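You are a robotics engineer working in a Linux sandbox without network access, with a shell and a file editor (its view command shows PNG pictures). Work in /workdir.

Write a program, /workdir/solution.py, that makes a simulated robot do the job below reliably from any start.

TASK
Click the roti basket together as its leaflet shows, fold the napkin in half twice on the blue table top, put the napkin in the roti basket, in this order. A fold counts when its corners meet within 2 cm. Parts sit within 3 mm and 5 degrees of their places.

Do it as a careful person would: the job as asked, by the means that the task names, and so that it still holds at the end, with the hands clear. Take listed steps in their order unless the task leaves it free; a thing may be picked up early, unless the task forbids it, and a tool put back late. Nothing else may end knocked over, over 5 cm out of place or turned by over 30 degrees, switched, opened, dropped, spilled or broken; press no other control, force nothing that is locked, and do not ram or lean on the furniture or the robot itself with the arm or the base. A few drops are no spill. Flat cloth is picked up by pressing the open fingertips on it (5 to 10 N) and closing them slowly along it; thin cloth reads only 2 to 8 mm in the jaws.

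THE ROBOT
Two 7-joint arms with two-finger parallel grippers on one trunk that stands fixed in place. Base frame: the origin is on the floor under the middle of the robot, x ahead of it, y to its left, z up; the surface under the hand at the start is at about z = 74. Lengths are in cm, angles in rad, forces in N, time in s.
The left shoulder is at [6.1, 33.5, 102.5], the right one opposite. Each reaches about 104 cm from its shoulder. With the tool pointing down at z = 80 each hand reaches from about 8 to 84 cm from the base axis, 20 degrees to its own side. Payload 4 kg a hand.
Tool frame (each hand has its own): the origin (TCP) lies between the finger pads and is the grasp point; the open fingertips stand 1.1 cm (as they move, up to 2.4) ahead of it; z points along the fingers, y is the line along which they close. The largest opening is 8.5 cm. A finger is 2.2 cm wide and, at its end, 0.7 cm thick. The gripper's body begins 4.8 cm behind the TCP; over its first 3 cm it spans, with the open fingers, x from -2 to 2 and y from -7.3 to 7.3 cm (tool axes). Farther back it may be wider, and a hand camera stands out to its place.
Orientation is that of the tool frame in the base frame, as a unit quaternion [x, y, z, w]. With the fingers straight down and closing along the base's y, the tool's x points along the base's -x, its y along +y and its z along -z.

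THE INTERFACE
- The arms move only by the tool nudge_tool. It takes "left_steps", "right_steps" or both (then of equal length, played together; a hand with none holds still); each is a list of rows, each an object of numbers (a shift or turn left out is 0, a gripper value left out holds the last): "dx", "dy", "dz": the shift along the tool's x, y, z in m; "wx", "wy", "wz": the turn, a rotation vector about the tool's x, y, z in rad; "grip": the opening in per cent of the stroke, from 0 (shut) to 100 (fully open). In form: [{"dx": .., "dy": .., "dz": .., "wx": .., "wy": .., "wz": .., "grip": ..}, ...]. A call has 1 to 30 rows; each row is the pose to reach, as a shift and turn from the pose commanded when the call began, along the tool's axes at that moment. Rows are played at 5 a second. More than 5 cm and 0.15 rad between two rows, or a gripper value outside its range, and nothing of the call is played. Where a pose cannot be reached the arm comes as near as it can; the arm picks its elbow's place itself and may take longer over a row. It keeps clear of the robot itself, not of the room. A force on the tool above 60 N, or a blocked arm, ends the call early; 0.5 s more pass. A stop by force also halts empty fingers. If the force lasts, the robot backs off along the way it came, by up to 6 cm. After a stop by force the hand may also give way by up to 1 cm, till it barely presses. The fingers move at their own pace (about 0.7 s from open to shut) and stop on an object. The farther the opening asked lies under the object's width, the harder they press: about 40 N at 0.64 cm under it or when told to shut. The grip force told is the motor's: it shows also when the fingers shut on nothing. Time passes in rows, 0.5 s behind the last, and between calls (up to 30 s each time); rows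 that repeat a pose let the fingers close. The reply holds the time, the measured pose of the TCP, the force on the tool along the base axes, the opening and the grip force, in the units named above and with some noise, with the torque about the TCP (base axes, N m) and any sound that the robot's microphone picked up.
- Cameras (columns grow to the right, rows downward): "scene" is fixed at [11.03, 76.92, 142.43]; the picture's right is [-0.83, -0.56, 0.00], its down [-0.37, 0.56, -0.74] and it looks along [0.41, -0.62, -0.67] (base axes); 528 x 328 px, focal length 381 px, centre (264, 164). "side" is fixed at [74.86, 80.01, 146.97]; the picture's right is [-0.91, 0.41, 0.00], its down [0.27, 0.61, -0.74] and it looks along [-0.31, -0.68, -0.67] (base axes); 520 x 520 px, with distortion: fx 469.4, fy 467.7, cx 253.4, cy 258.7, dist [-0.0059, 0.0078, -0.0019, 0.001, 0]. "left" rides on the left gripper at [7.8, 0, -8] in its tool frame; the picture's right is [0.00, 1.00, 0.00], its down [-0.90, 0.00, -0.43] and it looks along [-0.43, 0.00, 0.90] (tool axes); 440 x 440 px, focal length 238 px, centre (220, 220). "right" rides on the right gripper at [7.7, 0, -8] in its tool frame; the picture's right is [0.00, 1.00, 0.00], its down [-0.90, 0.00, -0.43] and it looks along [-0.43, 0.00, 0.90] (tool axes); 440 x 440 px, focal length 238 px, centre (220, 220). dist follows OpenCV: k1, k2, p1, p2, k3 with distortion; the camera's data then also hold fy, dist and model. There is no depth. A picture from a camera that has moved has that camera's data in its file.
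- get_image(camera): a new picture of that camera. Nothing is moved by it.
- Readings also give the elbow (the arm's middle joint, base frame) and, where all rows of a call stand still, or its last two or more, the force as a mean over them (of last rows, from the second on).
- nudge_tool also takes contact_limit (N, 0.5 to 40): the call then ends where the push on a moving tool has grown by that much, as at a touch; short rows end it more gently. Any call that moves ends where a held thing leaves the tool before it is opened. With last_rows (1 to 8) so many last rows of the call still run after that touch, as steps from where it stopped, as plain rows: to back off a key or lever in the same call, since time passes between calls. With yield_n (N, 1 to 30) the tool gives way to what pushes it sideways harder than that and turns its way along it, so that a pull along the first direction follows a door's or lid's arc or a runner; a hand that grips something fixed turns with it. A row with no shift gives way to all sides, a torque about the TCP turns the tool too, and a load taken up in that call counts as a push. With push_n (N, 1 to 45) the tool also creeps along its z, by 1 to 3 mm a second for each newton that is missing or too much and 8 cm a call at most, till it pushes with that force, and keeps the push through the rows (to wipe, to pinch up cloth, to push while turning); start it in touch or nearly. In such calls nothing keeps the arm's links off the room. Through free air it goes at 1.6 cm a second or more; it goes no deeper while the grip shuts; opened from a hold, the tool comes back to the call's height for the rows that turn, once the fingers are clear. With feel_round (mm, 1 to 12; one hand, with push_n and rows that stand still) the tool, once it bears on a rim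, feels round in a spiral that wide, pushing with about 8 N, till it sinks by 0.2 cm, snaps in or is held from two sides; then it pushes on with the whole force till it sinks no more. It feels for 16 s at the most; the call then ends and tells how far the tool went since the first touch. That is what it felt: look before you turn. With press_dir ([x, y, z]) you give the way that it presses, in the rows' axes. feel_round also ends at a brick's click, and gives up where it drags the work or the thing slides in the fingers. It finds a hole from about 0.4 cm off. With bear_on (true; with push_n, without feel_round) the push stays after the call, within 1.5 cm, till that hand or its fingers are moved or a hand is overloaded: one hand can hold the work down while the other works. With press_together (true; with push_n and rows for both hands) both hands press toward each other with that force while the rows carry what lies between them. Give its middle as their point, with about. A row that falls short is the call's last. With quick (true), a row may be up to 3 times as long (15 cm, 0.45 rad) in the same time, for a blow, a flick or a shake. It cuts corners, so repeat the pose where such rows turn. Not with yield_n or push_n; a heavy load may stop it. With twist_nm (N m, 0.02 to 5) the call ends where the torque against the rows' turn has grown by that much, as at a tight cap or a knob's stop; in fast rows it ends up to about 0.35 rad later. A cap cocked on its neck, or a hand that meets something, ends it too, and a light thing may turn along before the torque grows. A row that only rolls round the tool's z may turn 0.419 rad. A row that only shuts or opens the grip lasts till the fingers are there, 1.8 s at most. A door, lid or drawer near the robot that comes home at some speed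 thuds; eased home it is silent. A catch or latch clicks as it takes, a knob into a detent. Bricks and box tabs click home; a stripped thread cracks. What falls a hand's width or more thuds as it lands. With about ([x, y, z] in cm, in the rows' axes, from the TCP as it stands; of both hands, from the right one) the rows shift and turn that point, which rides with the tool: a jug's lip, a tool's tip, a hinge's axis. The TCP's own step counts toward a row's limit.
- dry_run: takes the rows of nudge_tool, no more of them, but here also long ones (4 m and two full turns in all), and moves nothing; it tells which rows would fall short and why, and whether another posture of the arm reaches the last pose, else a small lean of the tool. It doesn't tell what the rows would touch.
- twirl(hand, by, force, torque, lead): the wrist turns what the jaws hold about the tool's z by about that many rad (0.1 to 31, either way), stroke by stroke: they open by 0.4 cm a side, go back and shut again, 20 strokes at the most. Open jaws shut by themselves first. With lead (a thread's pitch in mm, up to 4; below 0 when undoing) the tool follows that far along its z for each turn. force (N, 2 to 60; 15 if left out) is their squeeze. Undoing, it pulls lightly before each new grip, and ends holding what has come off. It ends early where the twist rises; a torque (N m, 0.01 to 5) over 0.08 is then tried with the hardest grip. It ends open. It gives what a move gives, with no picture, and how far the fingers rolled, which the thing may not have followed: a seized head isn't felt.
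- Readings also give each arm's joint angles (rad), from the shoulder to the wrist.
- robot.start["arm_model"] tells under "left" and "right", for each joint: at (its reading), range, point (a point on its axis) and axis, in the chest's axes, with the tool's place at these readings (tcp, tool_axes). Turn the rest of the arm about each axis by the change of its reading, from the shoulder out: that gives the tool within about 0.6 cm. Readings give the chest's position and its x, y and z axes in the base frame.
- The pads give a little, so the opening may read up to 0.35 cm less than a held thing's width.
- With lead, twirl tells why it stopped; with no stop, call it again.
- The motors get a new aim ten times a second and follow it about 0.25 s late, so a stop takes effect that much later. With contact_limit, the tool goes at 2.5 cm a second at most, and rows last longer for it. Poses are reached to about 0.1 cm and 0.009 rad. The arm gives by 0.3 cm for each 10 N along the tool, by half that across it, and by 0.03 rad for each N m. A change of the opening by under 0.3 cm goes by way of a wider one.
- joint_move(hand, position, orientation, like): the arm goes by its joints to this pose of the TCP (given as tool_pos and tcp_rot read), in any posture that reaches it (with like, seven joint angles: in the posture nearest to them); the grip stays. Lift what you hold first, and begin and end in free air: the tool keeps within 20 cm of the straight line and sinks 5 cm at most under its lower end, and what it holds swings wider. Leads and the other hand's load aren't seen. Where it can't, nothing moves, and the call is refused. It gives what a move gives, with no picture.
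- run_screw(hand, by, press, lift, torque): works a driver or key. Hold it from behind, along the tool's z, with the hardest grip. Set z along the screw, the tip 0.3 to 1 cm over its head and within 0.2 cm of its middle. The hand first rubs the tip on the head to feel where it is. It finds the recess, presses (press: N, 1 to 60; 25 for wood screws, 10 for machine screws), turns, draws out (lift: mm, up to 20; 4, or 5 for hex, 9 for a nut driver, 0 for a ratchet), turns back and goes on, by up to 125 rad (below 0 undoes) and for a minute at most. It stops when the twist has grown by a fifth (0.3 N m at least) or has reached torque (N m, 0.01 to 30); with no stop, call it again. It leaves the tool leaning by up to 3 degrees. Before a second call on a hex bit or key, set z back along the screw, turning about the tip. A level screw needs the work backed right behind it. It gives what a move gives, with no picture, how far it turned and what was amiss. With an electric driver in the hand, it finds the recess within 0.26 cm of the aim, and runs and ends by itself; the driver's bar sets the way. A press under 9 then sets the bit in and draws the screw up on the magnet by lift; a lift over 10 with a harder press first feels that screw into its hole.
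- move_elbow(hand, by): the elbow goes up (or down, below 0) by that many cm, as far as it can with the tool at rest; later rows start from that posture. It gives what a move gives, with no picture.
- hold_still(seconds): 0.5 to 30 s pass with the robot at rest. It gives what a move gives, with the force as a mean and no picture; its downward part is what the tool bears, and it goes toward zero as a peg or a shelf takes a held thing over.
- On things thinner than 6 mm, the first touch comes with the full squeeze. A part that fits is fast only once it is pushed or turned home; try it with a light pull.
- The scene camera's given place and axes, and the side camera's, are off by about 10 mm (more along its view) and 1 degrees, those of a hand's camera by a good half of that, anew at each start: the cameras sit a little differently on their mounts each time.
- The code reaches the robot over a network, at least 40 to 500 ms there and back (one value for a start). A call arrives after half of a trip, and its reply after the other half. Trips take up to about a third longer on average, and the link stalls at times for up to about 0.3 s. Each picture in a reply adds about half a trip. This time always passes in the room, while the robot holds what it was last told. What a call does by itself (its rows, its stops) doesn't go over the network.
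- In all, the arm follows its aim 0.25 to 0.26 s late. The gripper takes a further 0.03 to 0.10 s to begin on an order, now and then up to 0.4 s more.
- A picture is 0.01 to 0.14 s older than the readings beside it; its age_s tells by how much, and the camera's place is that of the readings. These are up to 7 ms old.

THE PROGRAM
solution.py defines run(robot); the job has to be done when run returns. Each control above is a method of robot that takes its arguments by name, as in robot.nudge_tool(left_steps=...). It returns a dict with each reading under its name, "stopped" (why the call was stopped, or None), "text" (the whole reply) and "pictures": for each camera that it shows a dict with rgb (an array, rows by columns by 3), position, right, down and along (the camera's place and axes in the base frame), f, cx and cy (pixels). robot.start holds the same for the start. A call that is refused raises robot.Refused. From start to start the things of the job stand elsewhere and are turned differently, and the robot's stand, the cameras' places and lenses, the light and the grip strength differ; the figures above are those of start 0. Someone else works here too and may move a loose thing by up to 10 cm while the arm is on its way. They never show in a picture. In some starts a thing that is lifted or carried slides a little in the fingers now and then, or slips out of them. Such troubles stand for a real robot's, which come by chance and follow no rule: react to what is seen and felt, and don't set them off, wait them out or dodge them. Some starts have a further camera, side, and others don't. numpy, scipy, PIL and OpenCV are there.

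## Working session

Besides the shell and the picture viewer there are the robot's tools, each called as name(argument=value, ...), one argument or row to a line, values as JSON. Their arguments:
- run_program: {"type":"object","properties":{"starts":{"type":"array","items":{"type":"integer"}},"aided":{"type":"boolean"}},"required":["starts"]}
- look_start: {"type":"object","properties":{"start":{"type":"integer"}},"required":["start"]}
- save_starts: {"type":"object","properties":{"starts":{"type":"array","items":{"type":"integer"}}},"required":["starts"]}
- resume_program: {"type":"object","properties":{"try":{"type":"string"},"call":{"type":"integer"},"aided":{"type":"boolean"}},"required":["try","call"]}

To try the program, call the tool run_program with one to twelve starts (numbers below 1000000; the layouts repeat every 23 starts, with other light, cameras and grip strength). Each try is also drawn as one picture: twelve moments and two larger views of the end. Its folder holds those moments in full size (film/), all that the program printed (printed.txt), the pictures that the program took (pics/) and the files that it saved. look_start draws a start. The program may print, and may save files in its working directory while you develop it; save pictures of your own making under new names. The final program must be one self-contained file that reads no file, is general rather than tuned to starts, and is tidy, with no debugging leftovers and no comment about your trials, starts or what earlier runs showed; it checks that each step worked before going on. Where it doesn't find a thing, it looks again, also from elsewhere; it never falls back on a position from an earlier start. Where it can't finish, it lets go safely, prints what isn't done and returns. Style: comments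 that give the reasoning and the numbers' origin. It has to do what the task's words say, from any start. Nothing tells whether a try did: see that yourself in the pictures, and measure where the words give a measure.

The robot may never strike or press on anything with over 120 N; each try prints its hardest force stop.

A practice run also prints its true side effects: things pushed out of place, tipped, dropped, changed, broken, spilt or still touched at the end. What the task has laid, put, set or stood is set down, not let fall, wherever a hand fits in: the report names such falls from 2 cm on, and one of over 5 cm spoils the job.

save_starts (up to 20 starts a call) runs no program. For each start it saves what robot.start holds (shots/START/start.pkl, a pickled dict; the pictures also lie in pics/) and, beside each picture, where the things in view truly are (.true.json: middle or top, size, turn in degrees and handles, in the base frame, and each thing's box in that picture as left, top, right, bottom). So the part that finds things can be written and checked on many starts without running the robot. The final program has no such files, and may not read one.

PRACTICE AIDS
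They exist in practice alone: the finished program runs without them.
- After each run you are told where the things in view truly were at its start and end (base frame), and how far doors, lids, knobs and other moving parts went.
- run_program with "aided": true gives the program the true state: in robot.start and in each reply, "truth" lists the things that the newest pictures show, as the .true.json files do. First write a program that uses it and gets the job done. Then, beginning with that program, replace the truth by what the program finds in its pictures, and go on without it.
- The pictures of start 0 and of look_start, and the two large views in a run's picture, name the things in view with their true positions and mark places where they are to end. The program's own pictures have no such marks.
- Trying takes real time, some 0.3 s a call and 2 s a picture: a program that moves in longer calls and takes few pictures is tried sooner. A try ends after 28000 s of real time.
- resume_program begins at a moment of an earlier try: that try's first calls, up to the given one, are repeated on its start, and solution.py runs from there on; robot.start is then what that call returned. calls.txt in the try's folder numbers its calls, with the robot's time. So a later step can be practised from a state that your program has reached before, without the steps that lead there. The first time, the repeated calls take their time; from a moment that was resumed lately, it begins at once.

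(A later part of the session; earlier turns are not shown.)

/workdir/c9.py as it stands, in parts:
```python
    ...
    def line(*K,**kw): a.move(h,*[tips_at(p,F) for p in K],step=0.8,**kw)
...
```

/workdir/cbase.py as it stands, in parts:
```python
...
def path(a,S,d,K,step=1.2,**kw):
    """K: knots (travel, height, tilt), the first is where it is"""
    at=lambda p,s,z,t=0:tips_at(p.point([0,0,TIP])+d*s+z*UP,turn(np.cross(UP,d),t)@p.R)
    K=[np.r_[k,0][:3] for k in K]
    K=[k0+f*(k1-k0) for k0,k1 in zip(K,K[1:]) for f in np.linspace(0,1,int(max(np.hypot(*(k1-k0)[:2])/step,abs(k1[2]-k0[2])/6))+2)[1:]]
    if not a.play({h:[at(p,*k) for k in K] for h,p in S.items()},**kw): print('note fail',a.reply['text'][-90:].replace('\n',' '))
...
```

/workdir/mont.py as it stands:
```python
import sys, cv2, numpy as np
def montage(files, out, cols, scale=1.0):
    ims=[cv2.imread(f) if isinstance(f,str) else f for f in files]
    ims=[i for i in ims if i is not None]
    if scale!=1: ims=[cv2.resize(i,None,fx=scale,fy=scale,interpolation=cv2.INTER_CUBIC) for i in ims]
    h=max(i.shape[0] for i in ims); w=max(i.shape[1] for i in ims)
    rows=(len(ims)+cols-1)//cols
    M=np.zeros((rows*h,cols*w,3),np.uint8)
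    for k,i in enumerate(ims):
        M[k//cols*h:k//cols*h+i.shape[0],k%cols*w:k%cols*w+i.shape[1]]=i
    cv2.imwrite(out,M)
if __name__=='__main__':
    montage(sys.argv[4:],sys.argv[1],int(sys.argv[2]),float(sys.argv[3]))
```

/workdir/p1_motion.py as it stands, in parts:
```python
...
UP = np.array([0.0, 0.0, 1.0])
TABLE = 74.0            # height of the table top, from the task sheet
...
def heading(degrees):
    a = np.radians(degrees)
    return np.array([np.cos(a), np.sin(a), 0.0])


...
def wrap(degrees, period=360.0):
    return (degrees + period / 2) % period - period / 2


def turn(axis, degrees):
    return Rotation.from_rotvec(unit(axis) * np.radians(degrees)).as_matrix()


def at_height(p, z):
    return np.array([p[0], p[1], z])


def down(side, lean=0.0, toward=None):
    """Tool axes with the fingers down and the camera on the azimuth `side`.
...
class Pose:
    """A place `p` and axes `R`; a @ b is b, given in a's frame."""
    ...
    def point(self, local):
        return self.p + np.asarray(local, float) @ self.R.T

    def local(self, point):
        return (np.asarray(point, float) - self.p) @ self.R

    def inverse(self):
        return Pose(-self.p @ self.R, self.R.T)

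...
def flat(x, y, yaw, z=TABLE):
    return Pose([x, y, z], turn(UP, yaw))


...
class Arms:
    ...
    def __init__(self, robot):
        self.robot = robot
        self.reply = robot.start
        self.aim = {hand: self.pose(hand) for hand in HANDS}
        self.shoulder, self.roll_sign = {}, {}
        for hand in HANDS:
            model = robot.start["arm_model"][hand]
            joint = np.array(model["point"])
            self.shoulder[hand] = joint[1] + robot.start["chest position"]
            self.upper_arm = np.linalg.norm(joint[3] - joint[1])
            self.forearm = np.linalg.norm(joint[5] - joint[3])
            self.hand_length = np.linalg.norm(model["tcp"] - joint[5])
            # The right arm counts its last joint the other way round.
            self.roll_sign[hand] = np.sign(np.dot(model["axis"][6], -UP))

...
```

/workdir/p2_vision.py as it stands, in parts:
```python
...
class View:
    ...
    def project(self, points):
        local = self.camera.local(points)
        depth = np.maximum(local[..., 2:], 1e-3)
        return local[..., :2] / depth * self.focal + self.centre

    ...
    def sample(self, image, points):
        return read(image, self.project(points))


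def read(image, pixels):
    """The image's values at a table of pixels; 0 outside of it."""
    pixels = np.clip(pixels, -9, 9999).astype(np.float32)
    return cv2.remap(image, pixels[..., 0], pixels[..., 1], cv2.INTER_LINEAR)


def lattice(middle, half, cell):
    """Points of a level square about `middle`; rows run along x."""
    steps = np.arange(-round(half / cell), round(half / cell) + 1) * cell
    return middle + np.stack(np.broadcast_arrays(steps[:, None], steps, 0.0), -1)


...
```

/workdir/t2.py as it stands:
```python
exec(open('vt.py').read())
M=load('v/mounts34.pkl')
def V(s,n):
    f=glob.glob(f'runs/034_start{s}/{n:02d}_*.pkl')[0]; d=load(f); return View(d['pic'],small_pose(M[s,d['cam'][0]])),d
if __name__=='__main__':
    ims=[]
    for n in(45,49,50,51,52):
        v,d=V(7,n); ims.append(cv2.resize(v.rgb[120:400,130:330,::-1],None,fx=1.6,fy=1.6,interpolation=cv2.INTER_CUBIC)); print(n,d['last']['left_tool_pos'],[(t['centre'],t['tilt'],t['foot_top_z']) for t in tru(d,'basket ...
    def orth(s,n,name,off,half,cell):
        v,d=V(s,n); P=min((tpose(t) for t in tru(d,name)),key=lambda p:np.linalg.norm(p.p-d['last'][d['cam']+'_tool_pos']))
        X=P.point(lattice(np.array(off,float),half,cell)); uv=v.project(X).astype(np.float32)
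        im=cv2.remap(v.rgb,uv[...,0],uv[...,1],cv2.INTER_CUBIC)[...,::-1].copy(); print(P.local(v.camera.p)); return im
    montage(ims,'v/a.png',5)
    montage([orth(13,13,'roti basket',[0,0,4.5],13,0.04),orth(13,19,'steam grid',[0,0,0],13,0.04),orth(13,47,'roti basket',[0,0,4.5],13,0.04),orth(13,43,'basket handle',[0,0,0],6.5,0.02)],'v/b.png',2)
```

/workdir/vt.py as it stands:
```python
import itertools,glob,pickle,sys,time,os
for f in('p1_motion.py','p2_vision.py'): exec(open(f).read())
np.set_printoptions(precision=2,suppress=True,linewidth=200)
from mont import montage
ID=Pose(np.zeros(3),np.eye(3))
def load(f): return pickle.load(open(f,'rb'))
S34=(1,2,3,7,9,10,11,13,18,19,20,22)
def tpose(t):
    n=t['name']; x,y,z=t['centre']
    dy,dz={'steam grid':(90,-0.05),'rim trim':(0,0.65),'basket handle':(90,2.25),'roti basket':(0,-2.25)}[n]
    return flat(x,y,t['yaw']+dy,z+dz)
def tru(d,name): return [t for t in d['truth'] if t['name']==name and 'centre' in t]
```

View /workdir/v/a.png

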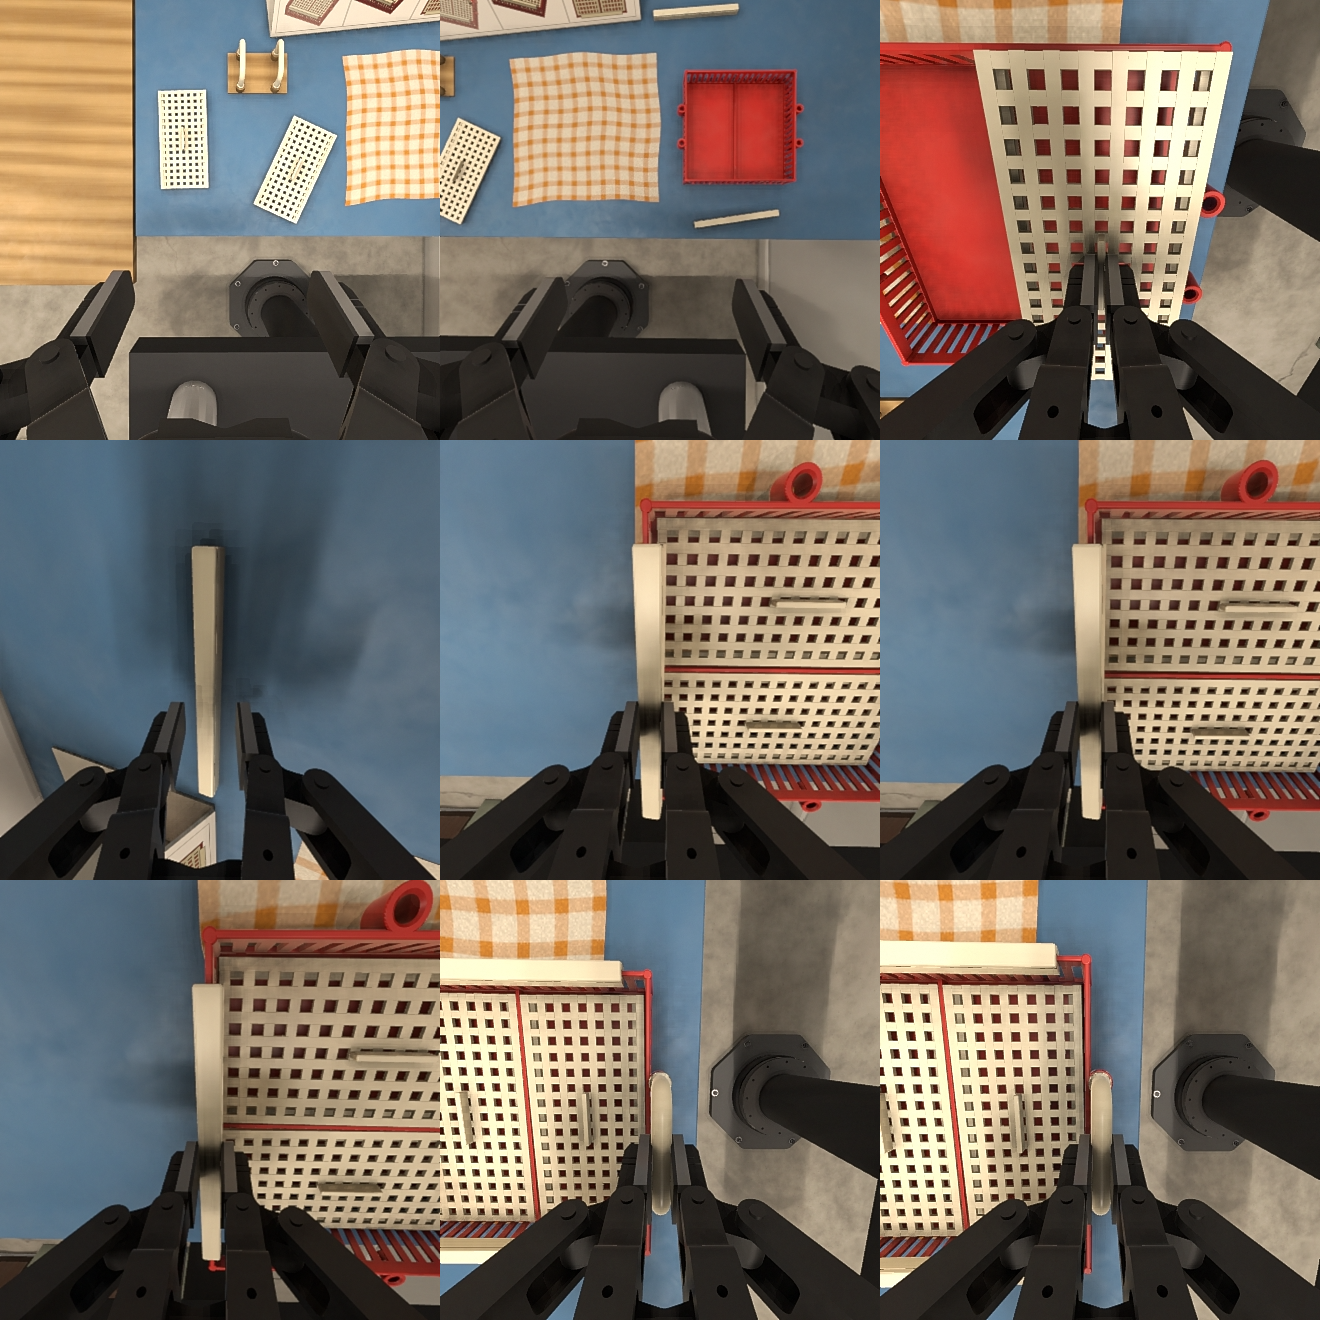

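```bash
cd /workdir && grep -h -A1 "MOVED" runs/034_start*/log.txt | grep MOVED; grep -B2 "MOVED" runs/034_start*/log.txt | grep "==" | cut -c1-90; cat > t3.py <<'E'
exec(open('t2.py').read().split("if __name__")[0])
def st(px):
    px=px.reshape(-1,3).astype(float); px=px[px.sum(1)>0]
    if len(px)<3: return '-'
    r=(px[:,0]-px[:,1])/(px[:,0]+px[:,1]); b=(px[:,2]-px[:,0])/(px[:,2]+px[:,0])
    return 'r%5.2f b%5.2f G%3d'%(np.median(r),np.median(b),np.median(px[:,1]))
for s in S34:
    o=[]
    v,d=V(s,2); P=tpose(tru(d,'roti basket')[0]); o.append(st(v.sample(v.rgb,P.point(lattice(np.array([0,0,.3]),5,1)))))
    o.append(st(v.sample(v.rgb,P.point(lattice(np.array([0,0,0]),14,1))[[0,-1]])))
    P=tpose(tru(d,'rim trim')[0]); o.append(st(v.sample(v.rgb,P.point([[[x,0,0] for x in range(-7,8)]]))))
    N=np.array(tru(d,'napkin')[0]['centre']); px=v.sample(v.rgb,lattice(N,10,0.3)).reshape(-1,3); k=np.argsort(px[:,2]/px[:,0]); o+=[st(px[k[:300]]),st(px[k[1500:2000]]),st(px[k[-600:]])]
    v,d=V(s,1); H=np.mean([tpose(t).p for t in tru(d,'basket handle')],0); o.append(st(v.sample(v.rgb,lattice(at_height(H,75),1.5,0.5))))
    o.append(st(v.rgb[380:390,200:240]))
    print('%2d'%s,' | '.join(o))
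print('basket table trim orange mid white wood robot')
E
python t3.py; python - <<'E'
from mont import montage
import glob
montage([glob.glob(f'runs/034_start{s}/01_*.png')[0] for s in(1,2,3,7,9,10,11,18,19,20,22,13)],'v/a.png',4,0.8)
E
```

```text
MOVED [ 34.5  -16.3   75.25] [ 29.9  -10.8   75.25] 62.0
runs/034_start20/log.txt-== trim left cost 0.04 roll 0 g [ 0.  0. -1.] 0.0 at [ 34.5  -16.
 1 r 0.55 b-0.60 G 45 | r-0.13 b 0.24 G 79 | r 0.04 b-0.12 G160 | r 0.20 b-0.50 G107 | r 0.09 b-0.21 G144 | r 0.04 b-0.10 G170 | r 0.10 b-0.30 G124 | r 0.00 b-0.02 G 32
 2 r 0.51 b-0.54 G 52 | r-0.15 b 0.26 G 90 | r 0.02 b-0.08 G205 | r 0.18 b-0.47 G112 | r 0.07 b-0.18 G152 | r 0.02 b-0.07 G179 | r 0.11 b-0.32 G110 | r 0.00 b 0.00 G 40
 3 r 0.52 b-0.55 G 55 | r-0.16 b 0.27 G 93 | r 0.01 b-0.07 G228 | r 0.17 b-0.46 G120 | r 0.07 b-0.17 G161 | r 0.01 b-0.07 G189 | r 0.12 b-0.33 G117 | r 0.00 b-0.01 G 42
 7 r 0.53 b-0.56 G 54 | r-0.14 b 0.24 G 93 | r 0.03 b-0.11 G200 | r 0.19 b-0.49 G124 | r 0.08 b-0.20 G166 | r 0.03 b-0.09 G195 | r 0.12 b-0.32 G110 | r 0.02 b-0.04 G 28
 9 r 0.57 b-0.62 G 47 | r-0.11 b 0.20 G 88 | r 0.06 b-0.15 G165 | r 0.21 b-0.53 G108 | r 0.11 b-0.24 G145 | r 0.05 b-0.13 G171 | r 0.12 b-0.34 G 96 | r 0.00 b-0.01 G 35
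10 r 0.50 b-0.54 G 53 | r-0.12 b 0.21 G 93 | r 0.04 b-0.13 G197 | r 0.20 b-0.50 G112 | r 0.09 b-0.22 G150 | r 0.04 b-0.11 G177 | r 0.12 b-0.33 G115 | r 0.00 b-0.02 G 41
11 r 0.53 b-0.58 G 59 | r-0.13 b 0.23 G100 | r 0.04 b-0.13 G196 | r 0.19 b-0.50 G130 | r 0.09 b-0.21 G174 | r 0.04 b-0.10 G205 | r 0.11 b-0.31 G125 | r-0.01 b 0.00 G 47
13 r 0.55 b-0.61 G 57 | r-0.11 b 0.19 G104 | r 0.06 b-0.16 G176 | r 0.20 b-0.52 G130 | r 0.11 b-0.24 G171 | r 0.05 b-0.14 G201 | r 0.14 b-0.37 G159 | r 0.03 b-0.07 G 62
18 r 0.52 b-0.53 G 48 | r-0.18 b 0.31 G 97 | r 0.00 b-0.04 G206 | r 0.15 b-0.40 G125 | r 0.06 b-0.13 G164 | r 0.01 b-0.03 G192 | r 0.08 b-0.24 G166 | r-0.02 b 0.03 G 45
19 r 0.56 b-0.60 G 47 | r-0.09 b 0.19 G 76 | r 0.07 b-0.15 G153 | r 0.21 b-0.46 G114 | r 0.12 b-0.23 G148 | r 0.06 b-0.13 G173 | r 0.13 b-0.35 G104 | r 0.02 b-0.05 G 36
20 r 0.53 b-0.57 G 36 | r-0.14 b 0.24 G 71 | r 0.02 b-0.09 G186 | r 0.18 b-0.47 G 92 | r 0.08 b-0.21 G121 | r 0.03 b-0.10 G143 | r 0.15 b-0.38 G106 | r 0.05 b-0.10 G 35
22 r 0.50 b-0.54 G 70 | r-0.16 b 0.26 G123 | r 0.01 b-0.09 G235 | r 0.15 b-0.43 G150 | r 0.06 b-0.17 G196 | r 0.01 b-0.07 G229 | r 0.12 b-0.34 G122 | r 0.01 b-0.04 G 44
basket table trim orange mid white wood robot/workdir/t3.py:12: RuntimeWarning: invalid value encountered in divide
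  N=np.array(tru(d,'napkin')[0]['centre']); px=v.sample(v.rgb,lattice(N,10,0.3)).reshape(-1,3); k=np.argsort(px[:,2]/px[:,0]); o+=[st(px[k[:300]]),st(px[k[1500:2000]]),st(px[k[-600:]])]
```

View /workdir/v/a.png

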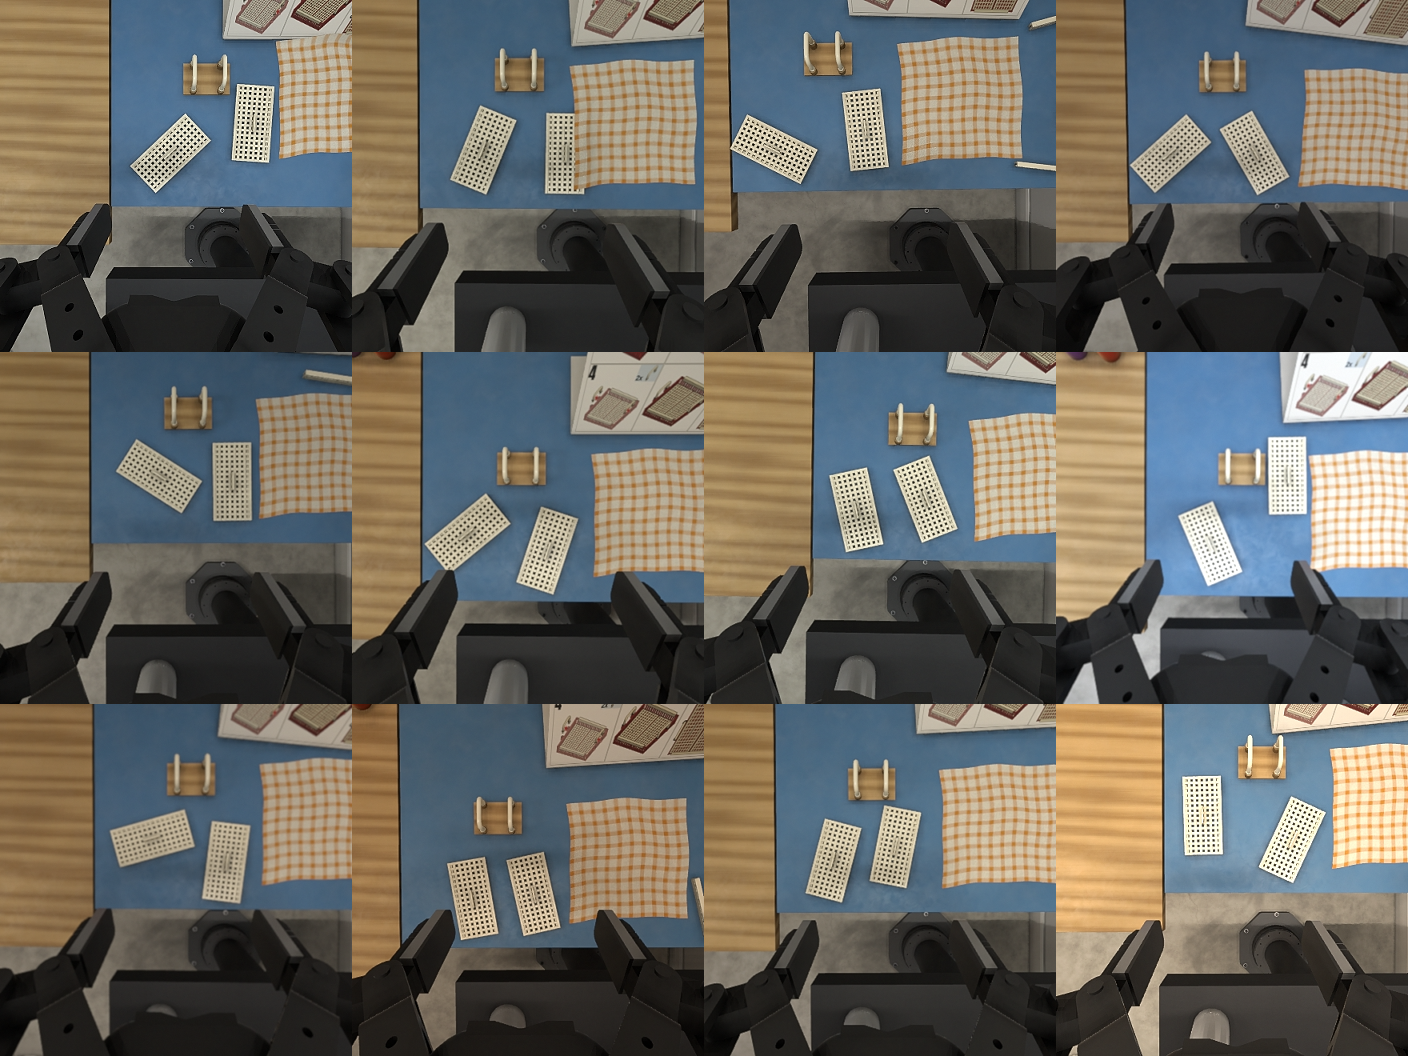

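```bash
cd /workdir && cat > t3.py <<'E'
exec(open('t2.py').read().split("if __name__")[0])
ims=[]
for s in S34:
  for f in sorted(glob.glob(f'runs/034_start{s}/*.pkl')):
    n=int(os.path.basename(f)[:2])
    if n<42: continue
    v,d=V(s,n)
    for t in tru(d,'basket handle'):
        if t['tilt']>2: continue
        P=tpose(t); c=P.local(v.camera.p); px=v.project(P.point([0,0,-2.5]))
        if 40<px[0]<400 and 40<px[1]<260: ims.append((abs(c[1])/np.linalg.norm(c)**2,s,n,P,c))
ims.sort(key=lambda a:-a[0]); out=[]
for q,s,n,P,c in ims[:1]+ims[3:4]+[i for i in ims if i[1]==13][:2]:
    v,d=V(s,n); print(s,n,c)
    g=lattice(np.zeros(3),5,0.02); X=P.point(np.stack([g[...,1],0*g[...,0],-g[...,0]-2.5],-1)); uv=v.project(X).astype(np.float32)
    im=cv2.remap(v.rgb,uv[...,0],uv[...,1],cv2.INTER_CUBIC)[...,::-1].copy()
    for k in range(0,501,50): im[k,::5]=(0,255,0); im[::5,k]=(0,255,0)
    out.append(im)
montage(out,'v/a.png',2)
E
python t3.py; ls runs/010*/ | head -50 | tr '\n' ' '
```

```text
2 57 [-1.12 -0.93  4.44]
22 56 [-1.4  -0.86  4.65]
13 43 [ 4.4  -6.77 13.01]
13 53 [ 5.43 16.36 18.35]
b_held.pkl b_held.png calls.txt film film.png h_at.pkl h_at.png h_done.pkl h_done.png h_got.pkl h_got.png h_held.pkl h_held.png h_in.pkl h_in.png h_l.pkl h_l.png h_over.pkl h_over.png h_pre.pkl h_pre.png h_s.pkl h_s.png h_see.pkl h_see.png pics printed.txt solution.py 
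```

View /workdir/v/a.png

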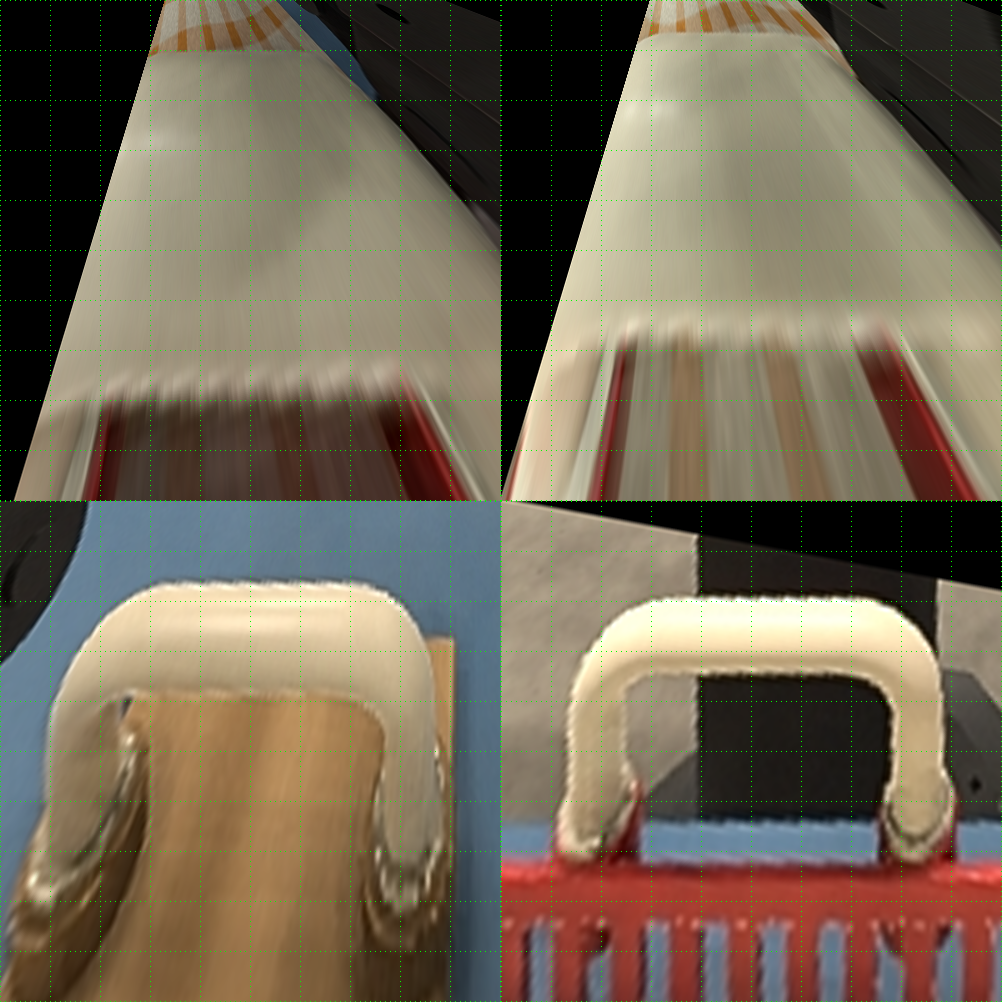

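```bash
cd /workdir && sed -i '1i import itertools\n' p1_motion.py && cat > p2_vision.py <<'E'


# ------------------------------------------------------------------ pictures

def small_pose(numbers):
    """A shift in cm and a rotation vector in degrees."""
    axes = Rotation.from_rotvec(np.radians(numbers[3:])).as_matrix()
    return Pose(numbers[:3], axes)


def ramp(value, low, high):
    return np.clip((value - low) / (high - low), 0, 1)


def read(image, pixels):
    """The image's values at a table of pixels; 0 outside of it."""
    pixels = np.clip(pixels, -9, 9999).astype(np.float32)
    return cv2.remap(image, pixels[..., 0], pixels[..., 1], cv2.INTER_LINEAR)


def lattice(middle, half, cell):
    """Points of a level square about `middle`; rows run along x."""
    steps = np.arange(-round(half / cell), round(half / cell) + 1) * cell
    return middle + np.stack(np.broadcast_arrays(steps[:, None], steps, 0.0), -1)


def peak_offset(before, peak, after):
    return 0.5 * (before - after) / np.minimum(before - 2 * peak + after, -1e-9)


def colours(rgb):
    """Maps from 0 to 1 of the colours of the job's things. Ratios of channels
    do not change with the light's strength. Once the table top is balanced to
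    a fixed blue, (R-G)/(R+G) is 0.53 on the basket and 0.2 at most elsewhere;
    (B-R)/(B+R) is 0.24 on the table, -0.11 on cream parts, -0.33 on wood."""
    rgb = cv2.GaussianBlur(rgb, (0, 0), 0.6) + 2
    table = rgb[(rgb[..., 2] > 1.3 * rgb[..., 0]) & (rgb[..., 1] > 50)]
    if len(table) > 0.03 * rgb[..., 0].size:
        rgb *= [0.755, 1, 1.235] / np.median(table / table[:, 1:2], axis=0)
    r, g, b = cv2.split(rgb)
    blue = ramp((b - r) / (b + r), 0.03, 0.15) * ramp(g, 25, 40)
    red = ramp((r - g) / (r + g), 0.27, 0.43)
    tan = ramp((r - b) / (r + b), 0.18, 0.28) * (1 - red)
    pale = ramp(1 - blue - red - tan, 0, 1) * ramp(g, 60, 95)
    relief = np.tanh(8 * (g / cv2.GaussianBlur(g, (0, 0), 6) - 1))
    return dict(blue=blue, red=red, tan=tan, pale=pale, relief=relief)


class View:
    """A hand camera's picture, with the camera's place set right by `mount`."""

    def __init__(self, picture, mount):
        self.rgb = picture["rgb"].astype(np.float32)
        self.colour = colours(self.rgb)
        self.clear = np.ones(self.rgb.shape[:2], np.float32)
        self.focal = picture["f"]
        # The told centre counts from the picture's corner, OpenCV from the
        # middle of the first pixel.
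        self.centre = np.array([picture["cx"], picture["cy"]]) - 0.5
        axes = np.column_stack([picture[k] for k in ("right", "down", "along")])
        self.told = Pose(picture["position"], Rotation.from_matrix(axes).as_matrix())
        self.camera = self.told @ mount

    def project(self, points):
        local = self.camera.local(points)
        depth = np.maximum(local[..., 2:], 1e-3)
        return local[..., :2] / depth * self.focal + self.centre

    def cast(self, pixels, z):
        """Where the rays through the pixels meet the level z."""
        slope = (pixels - self.centre) / self.focal
        rays = np.insert(slope, 2, 1.0, axis=-1) @ self.camera.R.T
        return self.camera.p + rays * ((z - self.camera.p[2]) / rays[..., 2:])

    def sample(self, image, points):
        return read(image, self.project(points))

    def hide(self, points):
        """Marks the picture of a convex body as no use for what lies behind."""
        pixels = np.clip(self.project(points), -2000, 2000).round().astype(np.int32)
        hull = cv2.convexHull(pixels)
        cv2.fillConvexPoly(self.clear, hull, 0)
        cv2.polylines(self.clear, [hull], True, 0, 5)


# -------------------------------------------------------------------- shapes
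# An outline is a list of edge points, each with the normals of the two faces
# that meet there. Marks are (colour, weight, points on one level).

def spread(xs, ys, z=0.0):
    return np.array([(x, y, z) for x in xs for y in ys], float)


def frame(half_x, half_y, z, step):
    """Points round a rectangle, and the outward normal at each."""
    points, normals = [], []
    for out, depth, half in (([1, 0, 0], half_x, half_y), ([0, 1, 0], half_y, half_x)):
        count = max(round(2 * half / step), 5 if half < half_x / 5 else 1)
        for sign, f in itertools.product((1, -1), (np.arange(count) + 0.5) / count):
            points.append(sign * depth * np.array(out) + z * UP
                          + (2 * f - 1) * half * np.cross(UP, out))
            normals.append(sign * np.array(out))
    return np.array(points), np.array(normals)


def edges(points, first, second):
    return np.stack(np.broadcast_arrays(points, first, second), 1)


def box_edges(half_x, half_y, top, bottom, step=0.5):
    upper, out = frame(half_x, half_y, top, step)
    return np.vstack([edges(upper, out, UP), edges(upper + (bottom - top) * UP, out, -UP)])


def ring_edges(middle, radius, face, inward=False):
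    out = np.array([heading(a) for a in range(0, 360, 20)])
    return edges(middle + radius * out, -out if inward else out, face)


def tube_edges(path, radius):
    """A round tube along a path in the plane y = 0, as 24 flat faces."""
    rings = []
    for middle, along in zip(path, np.gradient(path, axis=0)):
        out = [turn(along, a) @ [0, 1, 0] for a in np.arange(-7.5, 360, 7.5)]
        rings.append(edges(middle + radius * np.array(out[1::2]), out[:-1:2], out[2::2]))
    return np.vstack(rings)


class Shape:
    def __init__(self, name, colour, rest, outline, marks):
        self.name, self.colour, self.rest = name, colour, rest
        self.outline, self.marks = outline, marks


def basket_shape():
    """Origin under the floor's middle, x to a wall with sockets."""
    rim, out = frame(10.3, 10.3, 4.5, 0.7)
    sockets = spread((-11, 11), (-3.2, 3.2), 4.5)
    outline = [edges(rim, out, UP), edges(rim - 0.4 * out, -out, UP),
               edges(rim - 0.1 * out - 4.5 * UP, out, -UP)]
    outline += [ring_edges(socket, 0.75, UP) for socket in sockets]
    beside = np.vstack([sockets + 0.5 * heading(a) for a in range(0, 360, 60)])
    marks = [("red", 0.8, spread((-10.1, 10.1), np.arange(-10, 10.1, 0.5), 4.5)),
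             ("red", 0.2, beside), ("red", -0.2, beside[:, [1, 0, 2]]),
             ("red", -0.5, frame(10.9, 10.9, 4.5, 0.7)[0]),
             ("red", -0.5, frame(10.9, 10.9, 0, 0.7)[0])]
    return Shape("basket", "red", 0.0, np.vstack(outline), marks)


def grid_shape():
    """Origin on the plate's top, x along it. The outer rows of holes have a
    rail under them and are left out."""
    along, across = np.arange(-7, 8) * 1.27, np.arange(-2, 3) * 1.29
    holes = spread(along, across)
    holes = holes[(abs(holes[:, 0]) > 3) | (holes[:, 1] != 0)]      # the fin
    sides, out = frame(0.32, 0.32, 0, 0.7)
    outline = [box_edges(9.75, 4.75, 0, -0.3)]
    for hole in holes:
        outline += [edges(hole + sides, -out, UP), edges(hole + sides - 0.2 * UP, -out, -UP)]
    bars = spread((along[1:] + along[:-1]) / 2, np.arange(-2.5, 3) * 1.29)
    marks = [("relief", 0.35, bars), ("relief", -0.35, holes),
             ("pale", 0.3, frame(9.5, 4.5, 0, 0.7)[0]),
             ("pale", -0.3, frame(10.4, 5.4, 0, 0.7)[0])]
    return Shape("grid", "pale", 0.8, np.vstack(outline), marks)


def trim_shape():
    """Origin on the top, x along it."""
    along = np.arange(-8.2, 8.3, 0.2)
    marks = [("pale", 1.0, spread(along, (-0.3, 0, 0.3), -0.3)),
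             ("pale", -0.8, spread(along, (-1.5, 1.5), -0.3)),
             ("pale", -0.2, spread((-9.2, -8.9, 8.9, 9.2), (-0.3, 0, 0.3), -0.3))]
    return Shape("trim", "pale", 1.3, box_edges(8.5, 0.6, 0, -1.3), marks)


def handle_shape():
    """Origin on the bar's axis, x along it, the legs down."""
    bend = [(2.0 + 1.2 * np.sin(a), 0, 1.2 * (np.cos(a) - 1))
            for a in np.radians(np.arange(0, 91, 10))]
    half = np.array([(x, 0, 0) for x in np.arange(0.2, 2, 0.4)] + bend
                    + [(3.2, 0, -z) for z in np.arange(1.5, 3.4, 0.3)])
    path = np.vstack([half[::-1] * [-1, 1, 1], half])
    outline = [tube_edges(path, 0.5)]
    for x in (-3.2, 3.2):
        outline += [ring_edges([x, 0, -3.55], 0.7, UP), ring_edges([x, 0, -3.8], 0.7, -UP)]
    bar = np.arange(-2.6, 2.7, 0.2)
    marks = [("pale", 1.0, spread(bar, (-0.2, 0.2))), ("pale", -0.5, spread(bar, (-1, 1)))]
    return Shape("handle", "pale", 5.45, np.vstack(outline), marks)


def holder_shape():
    """The wooden block that the handles stand in; origin on its top."""
    marks = [("tan", 1.0, spread(np.arange(-3.8, 3.9, 0.4), (-5.6, -1.5, 0, 1.5, 5.6))),
             ("blue", 0.5, frame(5.2, 6.9, 0, 0.5)[0]), ("tan", -1.0, frame(5.2, 6.9, 0, 0.5)[0]),
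             ("blue", -0.5, frame(3.9, 5.6, 0, 0.5)[0])]
    return Shape("holder", "tan", 0.8, None, marks)


BASKET, GRID, TRIM = basket_shape(), grid_shape(), trim_shape()
HANDLE, HOLDER = handle_shape(), holder_shape()


# ------------------------------------------------------------------- finding

def search(view, shape, middle, half, count=1, cell=0.2):
    """The poses on the table near `middle` where the shape's marks fit best,
    each with its score, which is about 1 for a clear sight."""
    size = round(16 / cell)
    maps = [view.sample(view.colour[colour], lattice(
        at_height(middle, TABLE + shape.rest + points[0, 2]), half + 16, cell))
        for colour, _, points in shape.marks]
    best, yaws = -9.0, 0.0
    for yaw in np.arange(0, 180, 3.0):
        score = 0
        for seen, (_, weight, points) in zip(maps, shape.marks):
            cells = np.round((points @ turn(UP, yaw).T)[:, :2] / cell).astype(int)
            kernel = np.zeros((2 * size + 1,) * 2, np.float32)
            np.add.at(kernel, tuple(cells.T + size), weight / len(points))
            score = score + cv2.matchTemplate(seen, kernel, cv2.TM_CCORR)
        best, yaws = np.maximum(score, best), np.where(score > best, yaw, yaws)
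    places, found = lattice(middle, half, cell), []
    for _ in range(count):
        at = np.unravel_index(best.argmax(), best.shape)
        pose = flat(*places[at][:2], yaws[at], TABLE + shape.rest)
        found.append((best[at], pose))
        taken = abs(shape.marks[0][2]).max(0)[:2] * [1.5, 1] + 2
        best[(abs(pose.local(places)[..., :2]) < taken).all(-1)] = -9
    return found


def silhouette(view, shape, pose):
    """The edge points with one face to the camera and one away from it, their
    pixels, and the picture's direction out of the thing at each."""
    points, first, second = shape.outline.transpose(1, 0, 2)
    sight = pose.local(view.camera.p) - points
    keep = np.sum(first * sight, 1) * np.sum(second * sight, 1) < 0
    points, first, second = points[keep], first[keep], second[keep]
    pixels = view.project(pose.point(points))
    along = view.project(pose.point(points + 0.01 * np.cross(first, second))) - pixels
    outward = view.project(pose.point(points + 0.01 * (first + second))) - pixels
    out = along[:, ::-1] * [1, -1] / np.linalg.norm(along, axis=1, keepdims=True)
    out *= np.sign(np.sum(out * outward, 1, keepdims=True))
    keep = read(view.clear, pixels[None])[0] > 0.99
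    return points[keep], pixels[keep], out[keep]


def find_edges(view, shape, pixels, out, reach):
    """How far out from each pixel the thing's colour ends, and how clearly.
    The colour tells which step is the edge; the step's steepest place, which
    blur does not shift, tells where it is."""
    offsets = np.arange(-reach - 2.5, reach + 2.6, 0.5)
    lines = pixels[:, None] + offsets[:, None] * out[:, None]
    rgb, own = read(view.rgb, lines), read(view.colour[shape.colour], lines)
    slope = np.linalg.norm(rgb[:, 5:-3] - rgb[:, 3:-5], axis=-1)
    slope = np.pad(np.linalg.norm(rgb[:, 2:] - rgb[:, :-2], axis=-1), ((0, 0), (1, 1)))
    before, here, after = slope[:, 4:-6], slope[:, 5:-5], slope[:, 6:-4]
    clearly = (own[:, :-10] - own[:, 10:]) * ramp(here, 4, 20)
    clearly *= (here >= before) & (here >= after)
    clearly *= read(view.clear, lines)[:, 10:]
    at = np.arange(len(pixels)), (clearly * np.sqrt(here) * (1 - 0.4 * (offsets[5:-5] / reach) ** 2)).argmax(1)
    return (offsets[5:-5][at[1]] + 0.5 * peak_offset(before[at], here[at], after[at]),
            ramp(clearly[at], 0.2, 0.7))


def fit(view, shape, pose, freedom, reaches=(8, 4, 2)):
    """Moves the pose till the shape's outline lies on the picture's edges.
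    `freedom` is how far it may be off, along and about its own axes. Returns
    it with the share of the outline in view that met an edge."""
    numbers, moved = np.zeros(6), pose
    for reach in reaches:
        points, pixels, out = silhouette(view, shape, moved)
        if len(points) < 10:
            return pose, 0.0
        offset, weight = find_edges(view, shape, pixels, out, reach)
        goal = np.sum(pixels * out, 1) + offset

        def gaps(numbers):
            moved = pose @ small_pose(numbers * freedom)
            return np.sum(view.project(moved.point(points)) * out, 1) - goal

        def misses(numbers):
            # Stray edges count little. All edges together weigh as much as
            # 40 good to 0.3 pixels, since neighbours share their errors.
            soft = np.arcsinh(gaps(numbers) / (0.2 * reach)) * 0.2 * reach
            return np.r_[soft / 0.3 * np.sqrt(40 * weight / (weight.sum() + 20)), numbers]

        numbers = least_squares(misses, numbers, max_nfev=12).x
        moved = pose @ small_pose(numbers * freedom)
    view.last = (pixels, out, offset, weight, gaps(numbers), points)
    return moved, np.mean(weight * (abs(gaps(numbers)) < 1))
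E
cat > vt.py <<'E'
import itertools,glob,pickle,sys,time,os
for f in('p1_motion.py','p2_vision.py'): exec(open(f).read())
np.set_printoptions(precision=2,suppress=True,linewidth=200)
from mont import montage
ID=Pose(np.zeros(3),np.eye(3))
def load(f): return pickle.load(open(f,'rb'))
S34=(1,2,3,7,9,10,11,13,18,19,20,22)
def tpose(t):
    n=t['name']; x,y,z=t['centre']
    dy,dz={'steam grid':(90,-0.05),'rim trim':(0,0.65),'basket handle':(90,2.25),'roti basket':(0,-2.25)}[n]
    return flat(x,y,t['yaw']+dy,z+dz)
def tru(d,name): return [t for t in d['truth'] if t['name']==name and 'centre' in t]
M=load('v/mounts34.pkl')
def V(s,n):
    f=glob.glob(f'runs/034_start{s}/{n:02d}_*.pkl' if isinstance(n,int) else f'runs/034_start{s}/*{n}*.pkl'); d=load(sorted(f)[0]); m=M[s,d['cam'][0]]
    return View(d['pic'],small_pose(np.r_[m[:3],np.degrees(m[3:])])),d
NAME={'basket':'roti basket','grid':'steam grid','trim':'rim trim','handle':'basket handle'}
def err(P,T):
    e=T.inverse()@P; return np.r_[e.p,wrap(e.yaw,180)]
def overlay(v,z=2,crop=None):
    im=cv2.resize(v.rgb[...,::-1].astype(np.uint8),None,fx=z,fy=z,interpolation=cv2.INTER_CUBIC); px,out,off,w,g,_=v.last
    for p,o,f,ww,gg in zip(px,out,off,w,g):
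        q=(p+(f+gg)*o+.5)*z-.5; cv2.circle(im,tuple(int(x) for x in np.round(q)),1,(0,200,0) if ww>.5 and abs(gg)<1 else (255,0,255) if ww>.5 else (0,255,255),-1)
    return im if crop is None else im[crop[1]*z:crop[3]*z,crop[0]*z:crop[2]*z]
E
cat > t3.py <<'E'
exec(open('vt.py').read())
for s in S34:
    o=''
    for n,sh,c,mid in((1,GRID,3,[55,30,0]),(1,HOLDER,2,[55,30,0]),(2,BASKET,2,[60,-35,0]),(2,TRIM,3,[60,-35,0])):
        v,d=V(s,n); t=time.time(); F=search(v,sh,np.array(mid,float),32,c); t=time.time()-t
        T=[tpose(t) for t in tru(d,NAME.get(sh.name,'basket handle'))]
        if sh is HOLDER: T=[Pose(np.mean([p.p for p in T],0),T[0].R)]
        o+=f'| {sh.name} '
        for sc,P in F:
            e=min((err(P,q) for q in T),key=lambda e:np.hypot(*e[:2])); o+='%.2f'%sc+(' (%.1f,%.1f,%d) '%(e[0],e[1],e[3]) if np.hypot(*e[:2])<3 else ' X ')
    print(s,o,round(t,1))
E
python t3.py
```

```text
1 | grid 0.94 (-0.1,0.1,1) 0.92 (-0.1,0.1,-2) 0.46 X | holder 1.33 (-0.4,0.1,0) 0.69 X | basket 0.66 (-0.3,0.1,-1) 0.26 X | trim 0.96 (-0.0,-0.3,1) 0.95 (-0.0,0.3,0) 0.82 X  0.6
2 | grid 0.94 (0.1,0.0,1) 0.78 (-0.1,0.1,1) 0.41 X | holder 1.37 (-0.4,-0.1,0) 0.69 X | basket 0.42 (0.1,-0.1,-1) 0.26 X | trim 0.99 (0.1,0.0,-2) 0.76 X 0.72 X  0.6
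3 | grid 0.96 (0.1,-0.0,1) 0.95 (0.2,0.1,0) 0.42 X | holder 1.25 (-0.4,-0.1,0) 0.65 X | basket 0.43 (0.1,-0.3,1) 0.26 X | trim 0.99 (0.1,-0.1,1) 0.95 (0.0,-0.1,1) 0.71 X  0.5
7 | grid 0.93 (0.1,0.1,1) 0.92 (-0.1,0.1,0) 0.39 X | holder 1.34 (-0.2,-0.1,0) 0.69 X | basket 0.56 (-0.2,0.0,1) 0.27 X | trim 0.98 (-0.2,-0.0,-2) 0.84 X 0.71 X  0.5
9 | grid 0.93 (-0.1,0.1,0) 0.93 (-0.1,0.2,0) 0.35 X | holder 1.34 (-0.4,-0.1,0) 0.69 X | basket 0.67 (-0.1,-0.2,0) 0.27 X | trim 1.00 (-0.0,0.3,0) 1.00 (0.1,0.1,-2) 0.78 X  0.6
10 | grid 0.95 (0.0,0.0,0) 0.92 (0.2,-0.1,-1) 0.38 X | holder 1.34 (-0.2,-0.3,0) 0.69 X | basket 0.41 (-0.1,0.1,0) 0.28 X | trim 1.00 (-0.1,-0.0,0) 0.99 (0.3,0.1,2) 0.71 X  0.6
11 | grid 0.94 (0.1,-0.1,-1) 0.93 (0.0,0.1,-2) 0.42 X | holder 1.28 (-0.2,-0.1,0) 0.69 X | basket 0.59 (0.0,-0.1,0) 0.26 X | trim 0.99 (-0.1,-0.2,-2) 0.99 (0.0,-0.1,-1) 0.70 X  0.5
13 | grid 0.94 (0.0,0.1,1) 0.87 (-0.1,0.1,1) 0.39 X | holder 1.29 (-0.2,-0.1,0) 0.68 X | basket 0.57 (-0.4,-0.2,0) 0.27 X | trim 0.98 (-0.1,0.2,0) 0.95 (-0.1,-0.3,1) 0.71 X  0.6
18 | grid 0.85 (0.2,0.1,1) 0.78 (-0.1,-0.2,-1) 0.35 X | holder 1.13 (0.0,-0.1,0) 0.70 X | basket 0.46 (-0.0,0.1,-1) 0.26 X | trim 0.98 (0.0,-0.2,0) 0.94 (0.8,0.1,-1) 0.71 X  0.6
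19 | grid 0.89 (-0.2,0.1,0) 0.82 (0.0,-0.2,1) 0.36 X | holder 1.33 (-0.2,-0.1,0) 0.68 X | basket 0.60 (-0.2,-0.0,1) 0.26 X | trim 0.97 (-0.2,0.1,-3) 0.94 (0.1,-0.1,1) 0.82 X  0.5
20 | grid 0.96 (0.1,0.1,-1) 0.95 (0.2,-0.0,-1) 0.50 X | holder 1.36 (0.0,-0.1,0) 0.63 X | basket 0.37 (-0.0,-0.3,-1) 0.25 X | trim 0.99 (0.2,-0.0,0) 0.95 (-0.1,0.1,-1) 0.72 X  0.6
22 | grid 0.94 (-0.0,0.1,0) 0.93 (0.1,0.1,0) 0.40 X | holder 1.28 (-0.4,-0.1,0) 0.69 X | basket 0.43 (0.0,-0.1,1) 0.26 X | trim 0.99 (-0.0,0.1,1) 0.87 (-0.8,0.1,1) 0.85 X  0.6
```

```bash
cd /workdir && cat > t3.py <<'E'
exec(open('vt.py').read())
ims=[]
for s in S34:
    v,d=V(s,2); F=search(v,TRIM,np.array([60,-25.,0]),34,5); im=v.rgb[:300,:,::-1].astype(np.uint8).copy()
    for sc,P in F:
        Q,sup=fit(v,TRIM,P,np.array([.5,.5,.01,.01,.01,3]),(3,2))
        a,b=v.project(P.point([[-8.5,0,0],[8.5,0,0]])).astype(int); cv2.line(im,tuple(a),tuple(b),(0,255,0),1); cv2.putText(im,'%d/%d'%(sc*100,sup*100),tuple((a+b)//2+[-20,12]),0,0.4,(255,0,255),1)
    ims.append(im)
montage(ims,'v/a.png',3)
E
python t3.py
```

```text
(no output)
```

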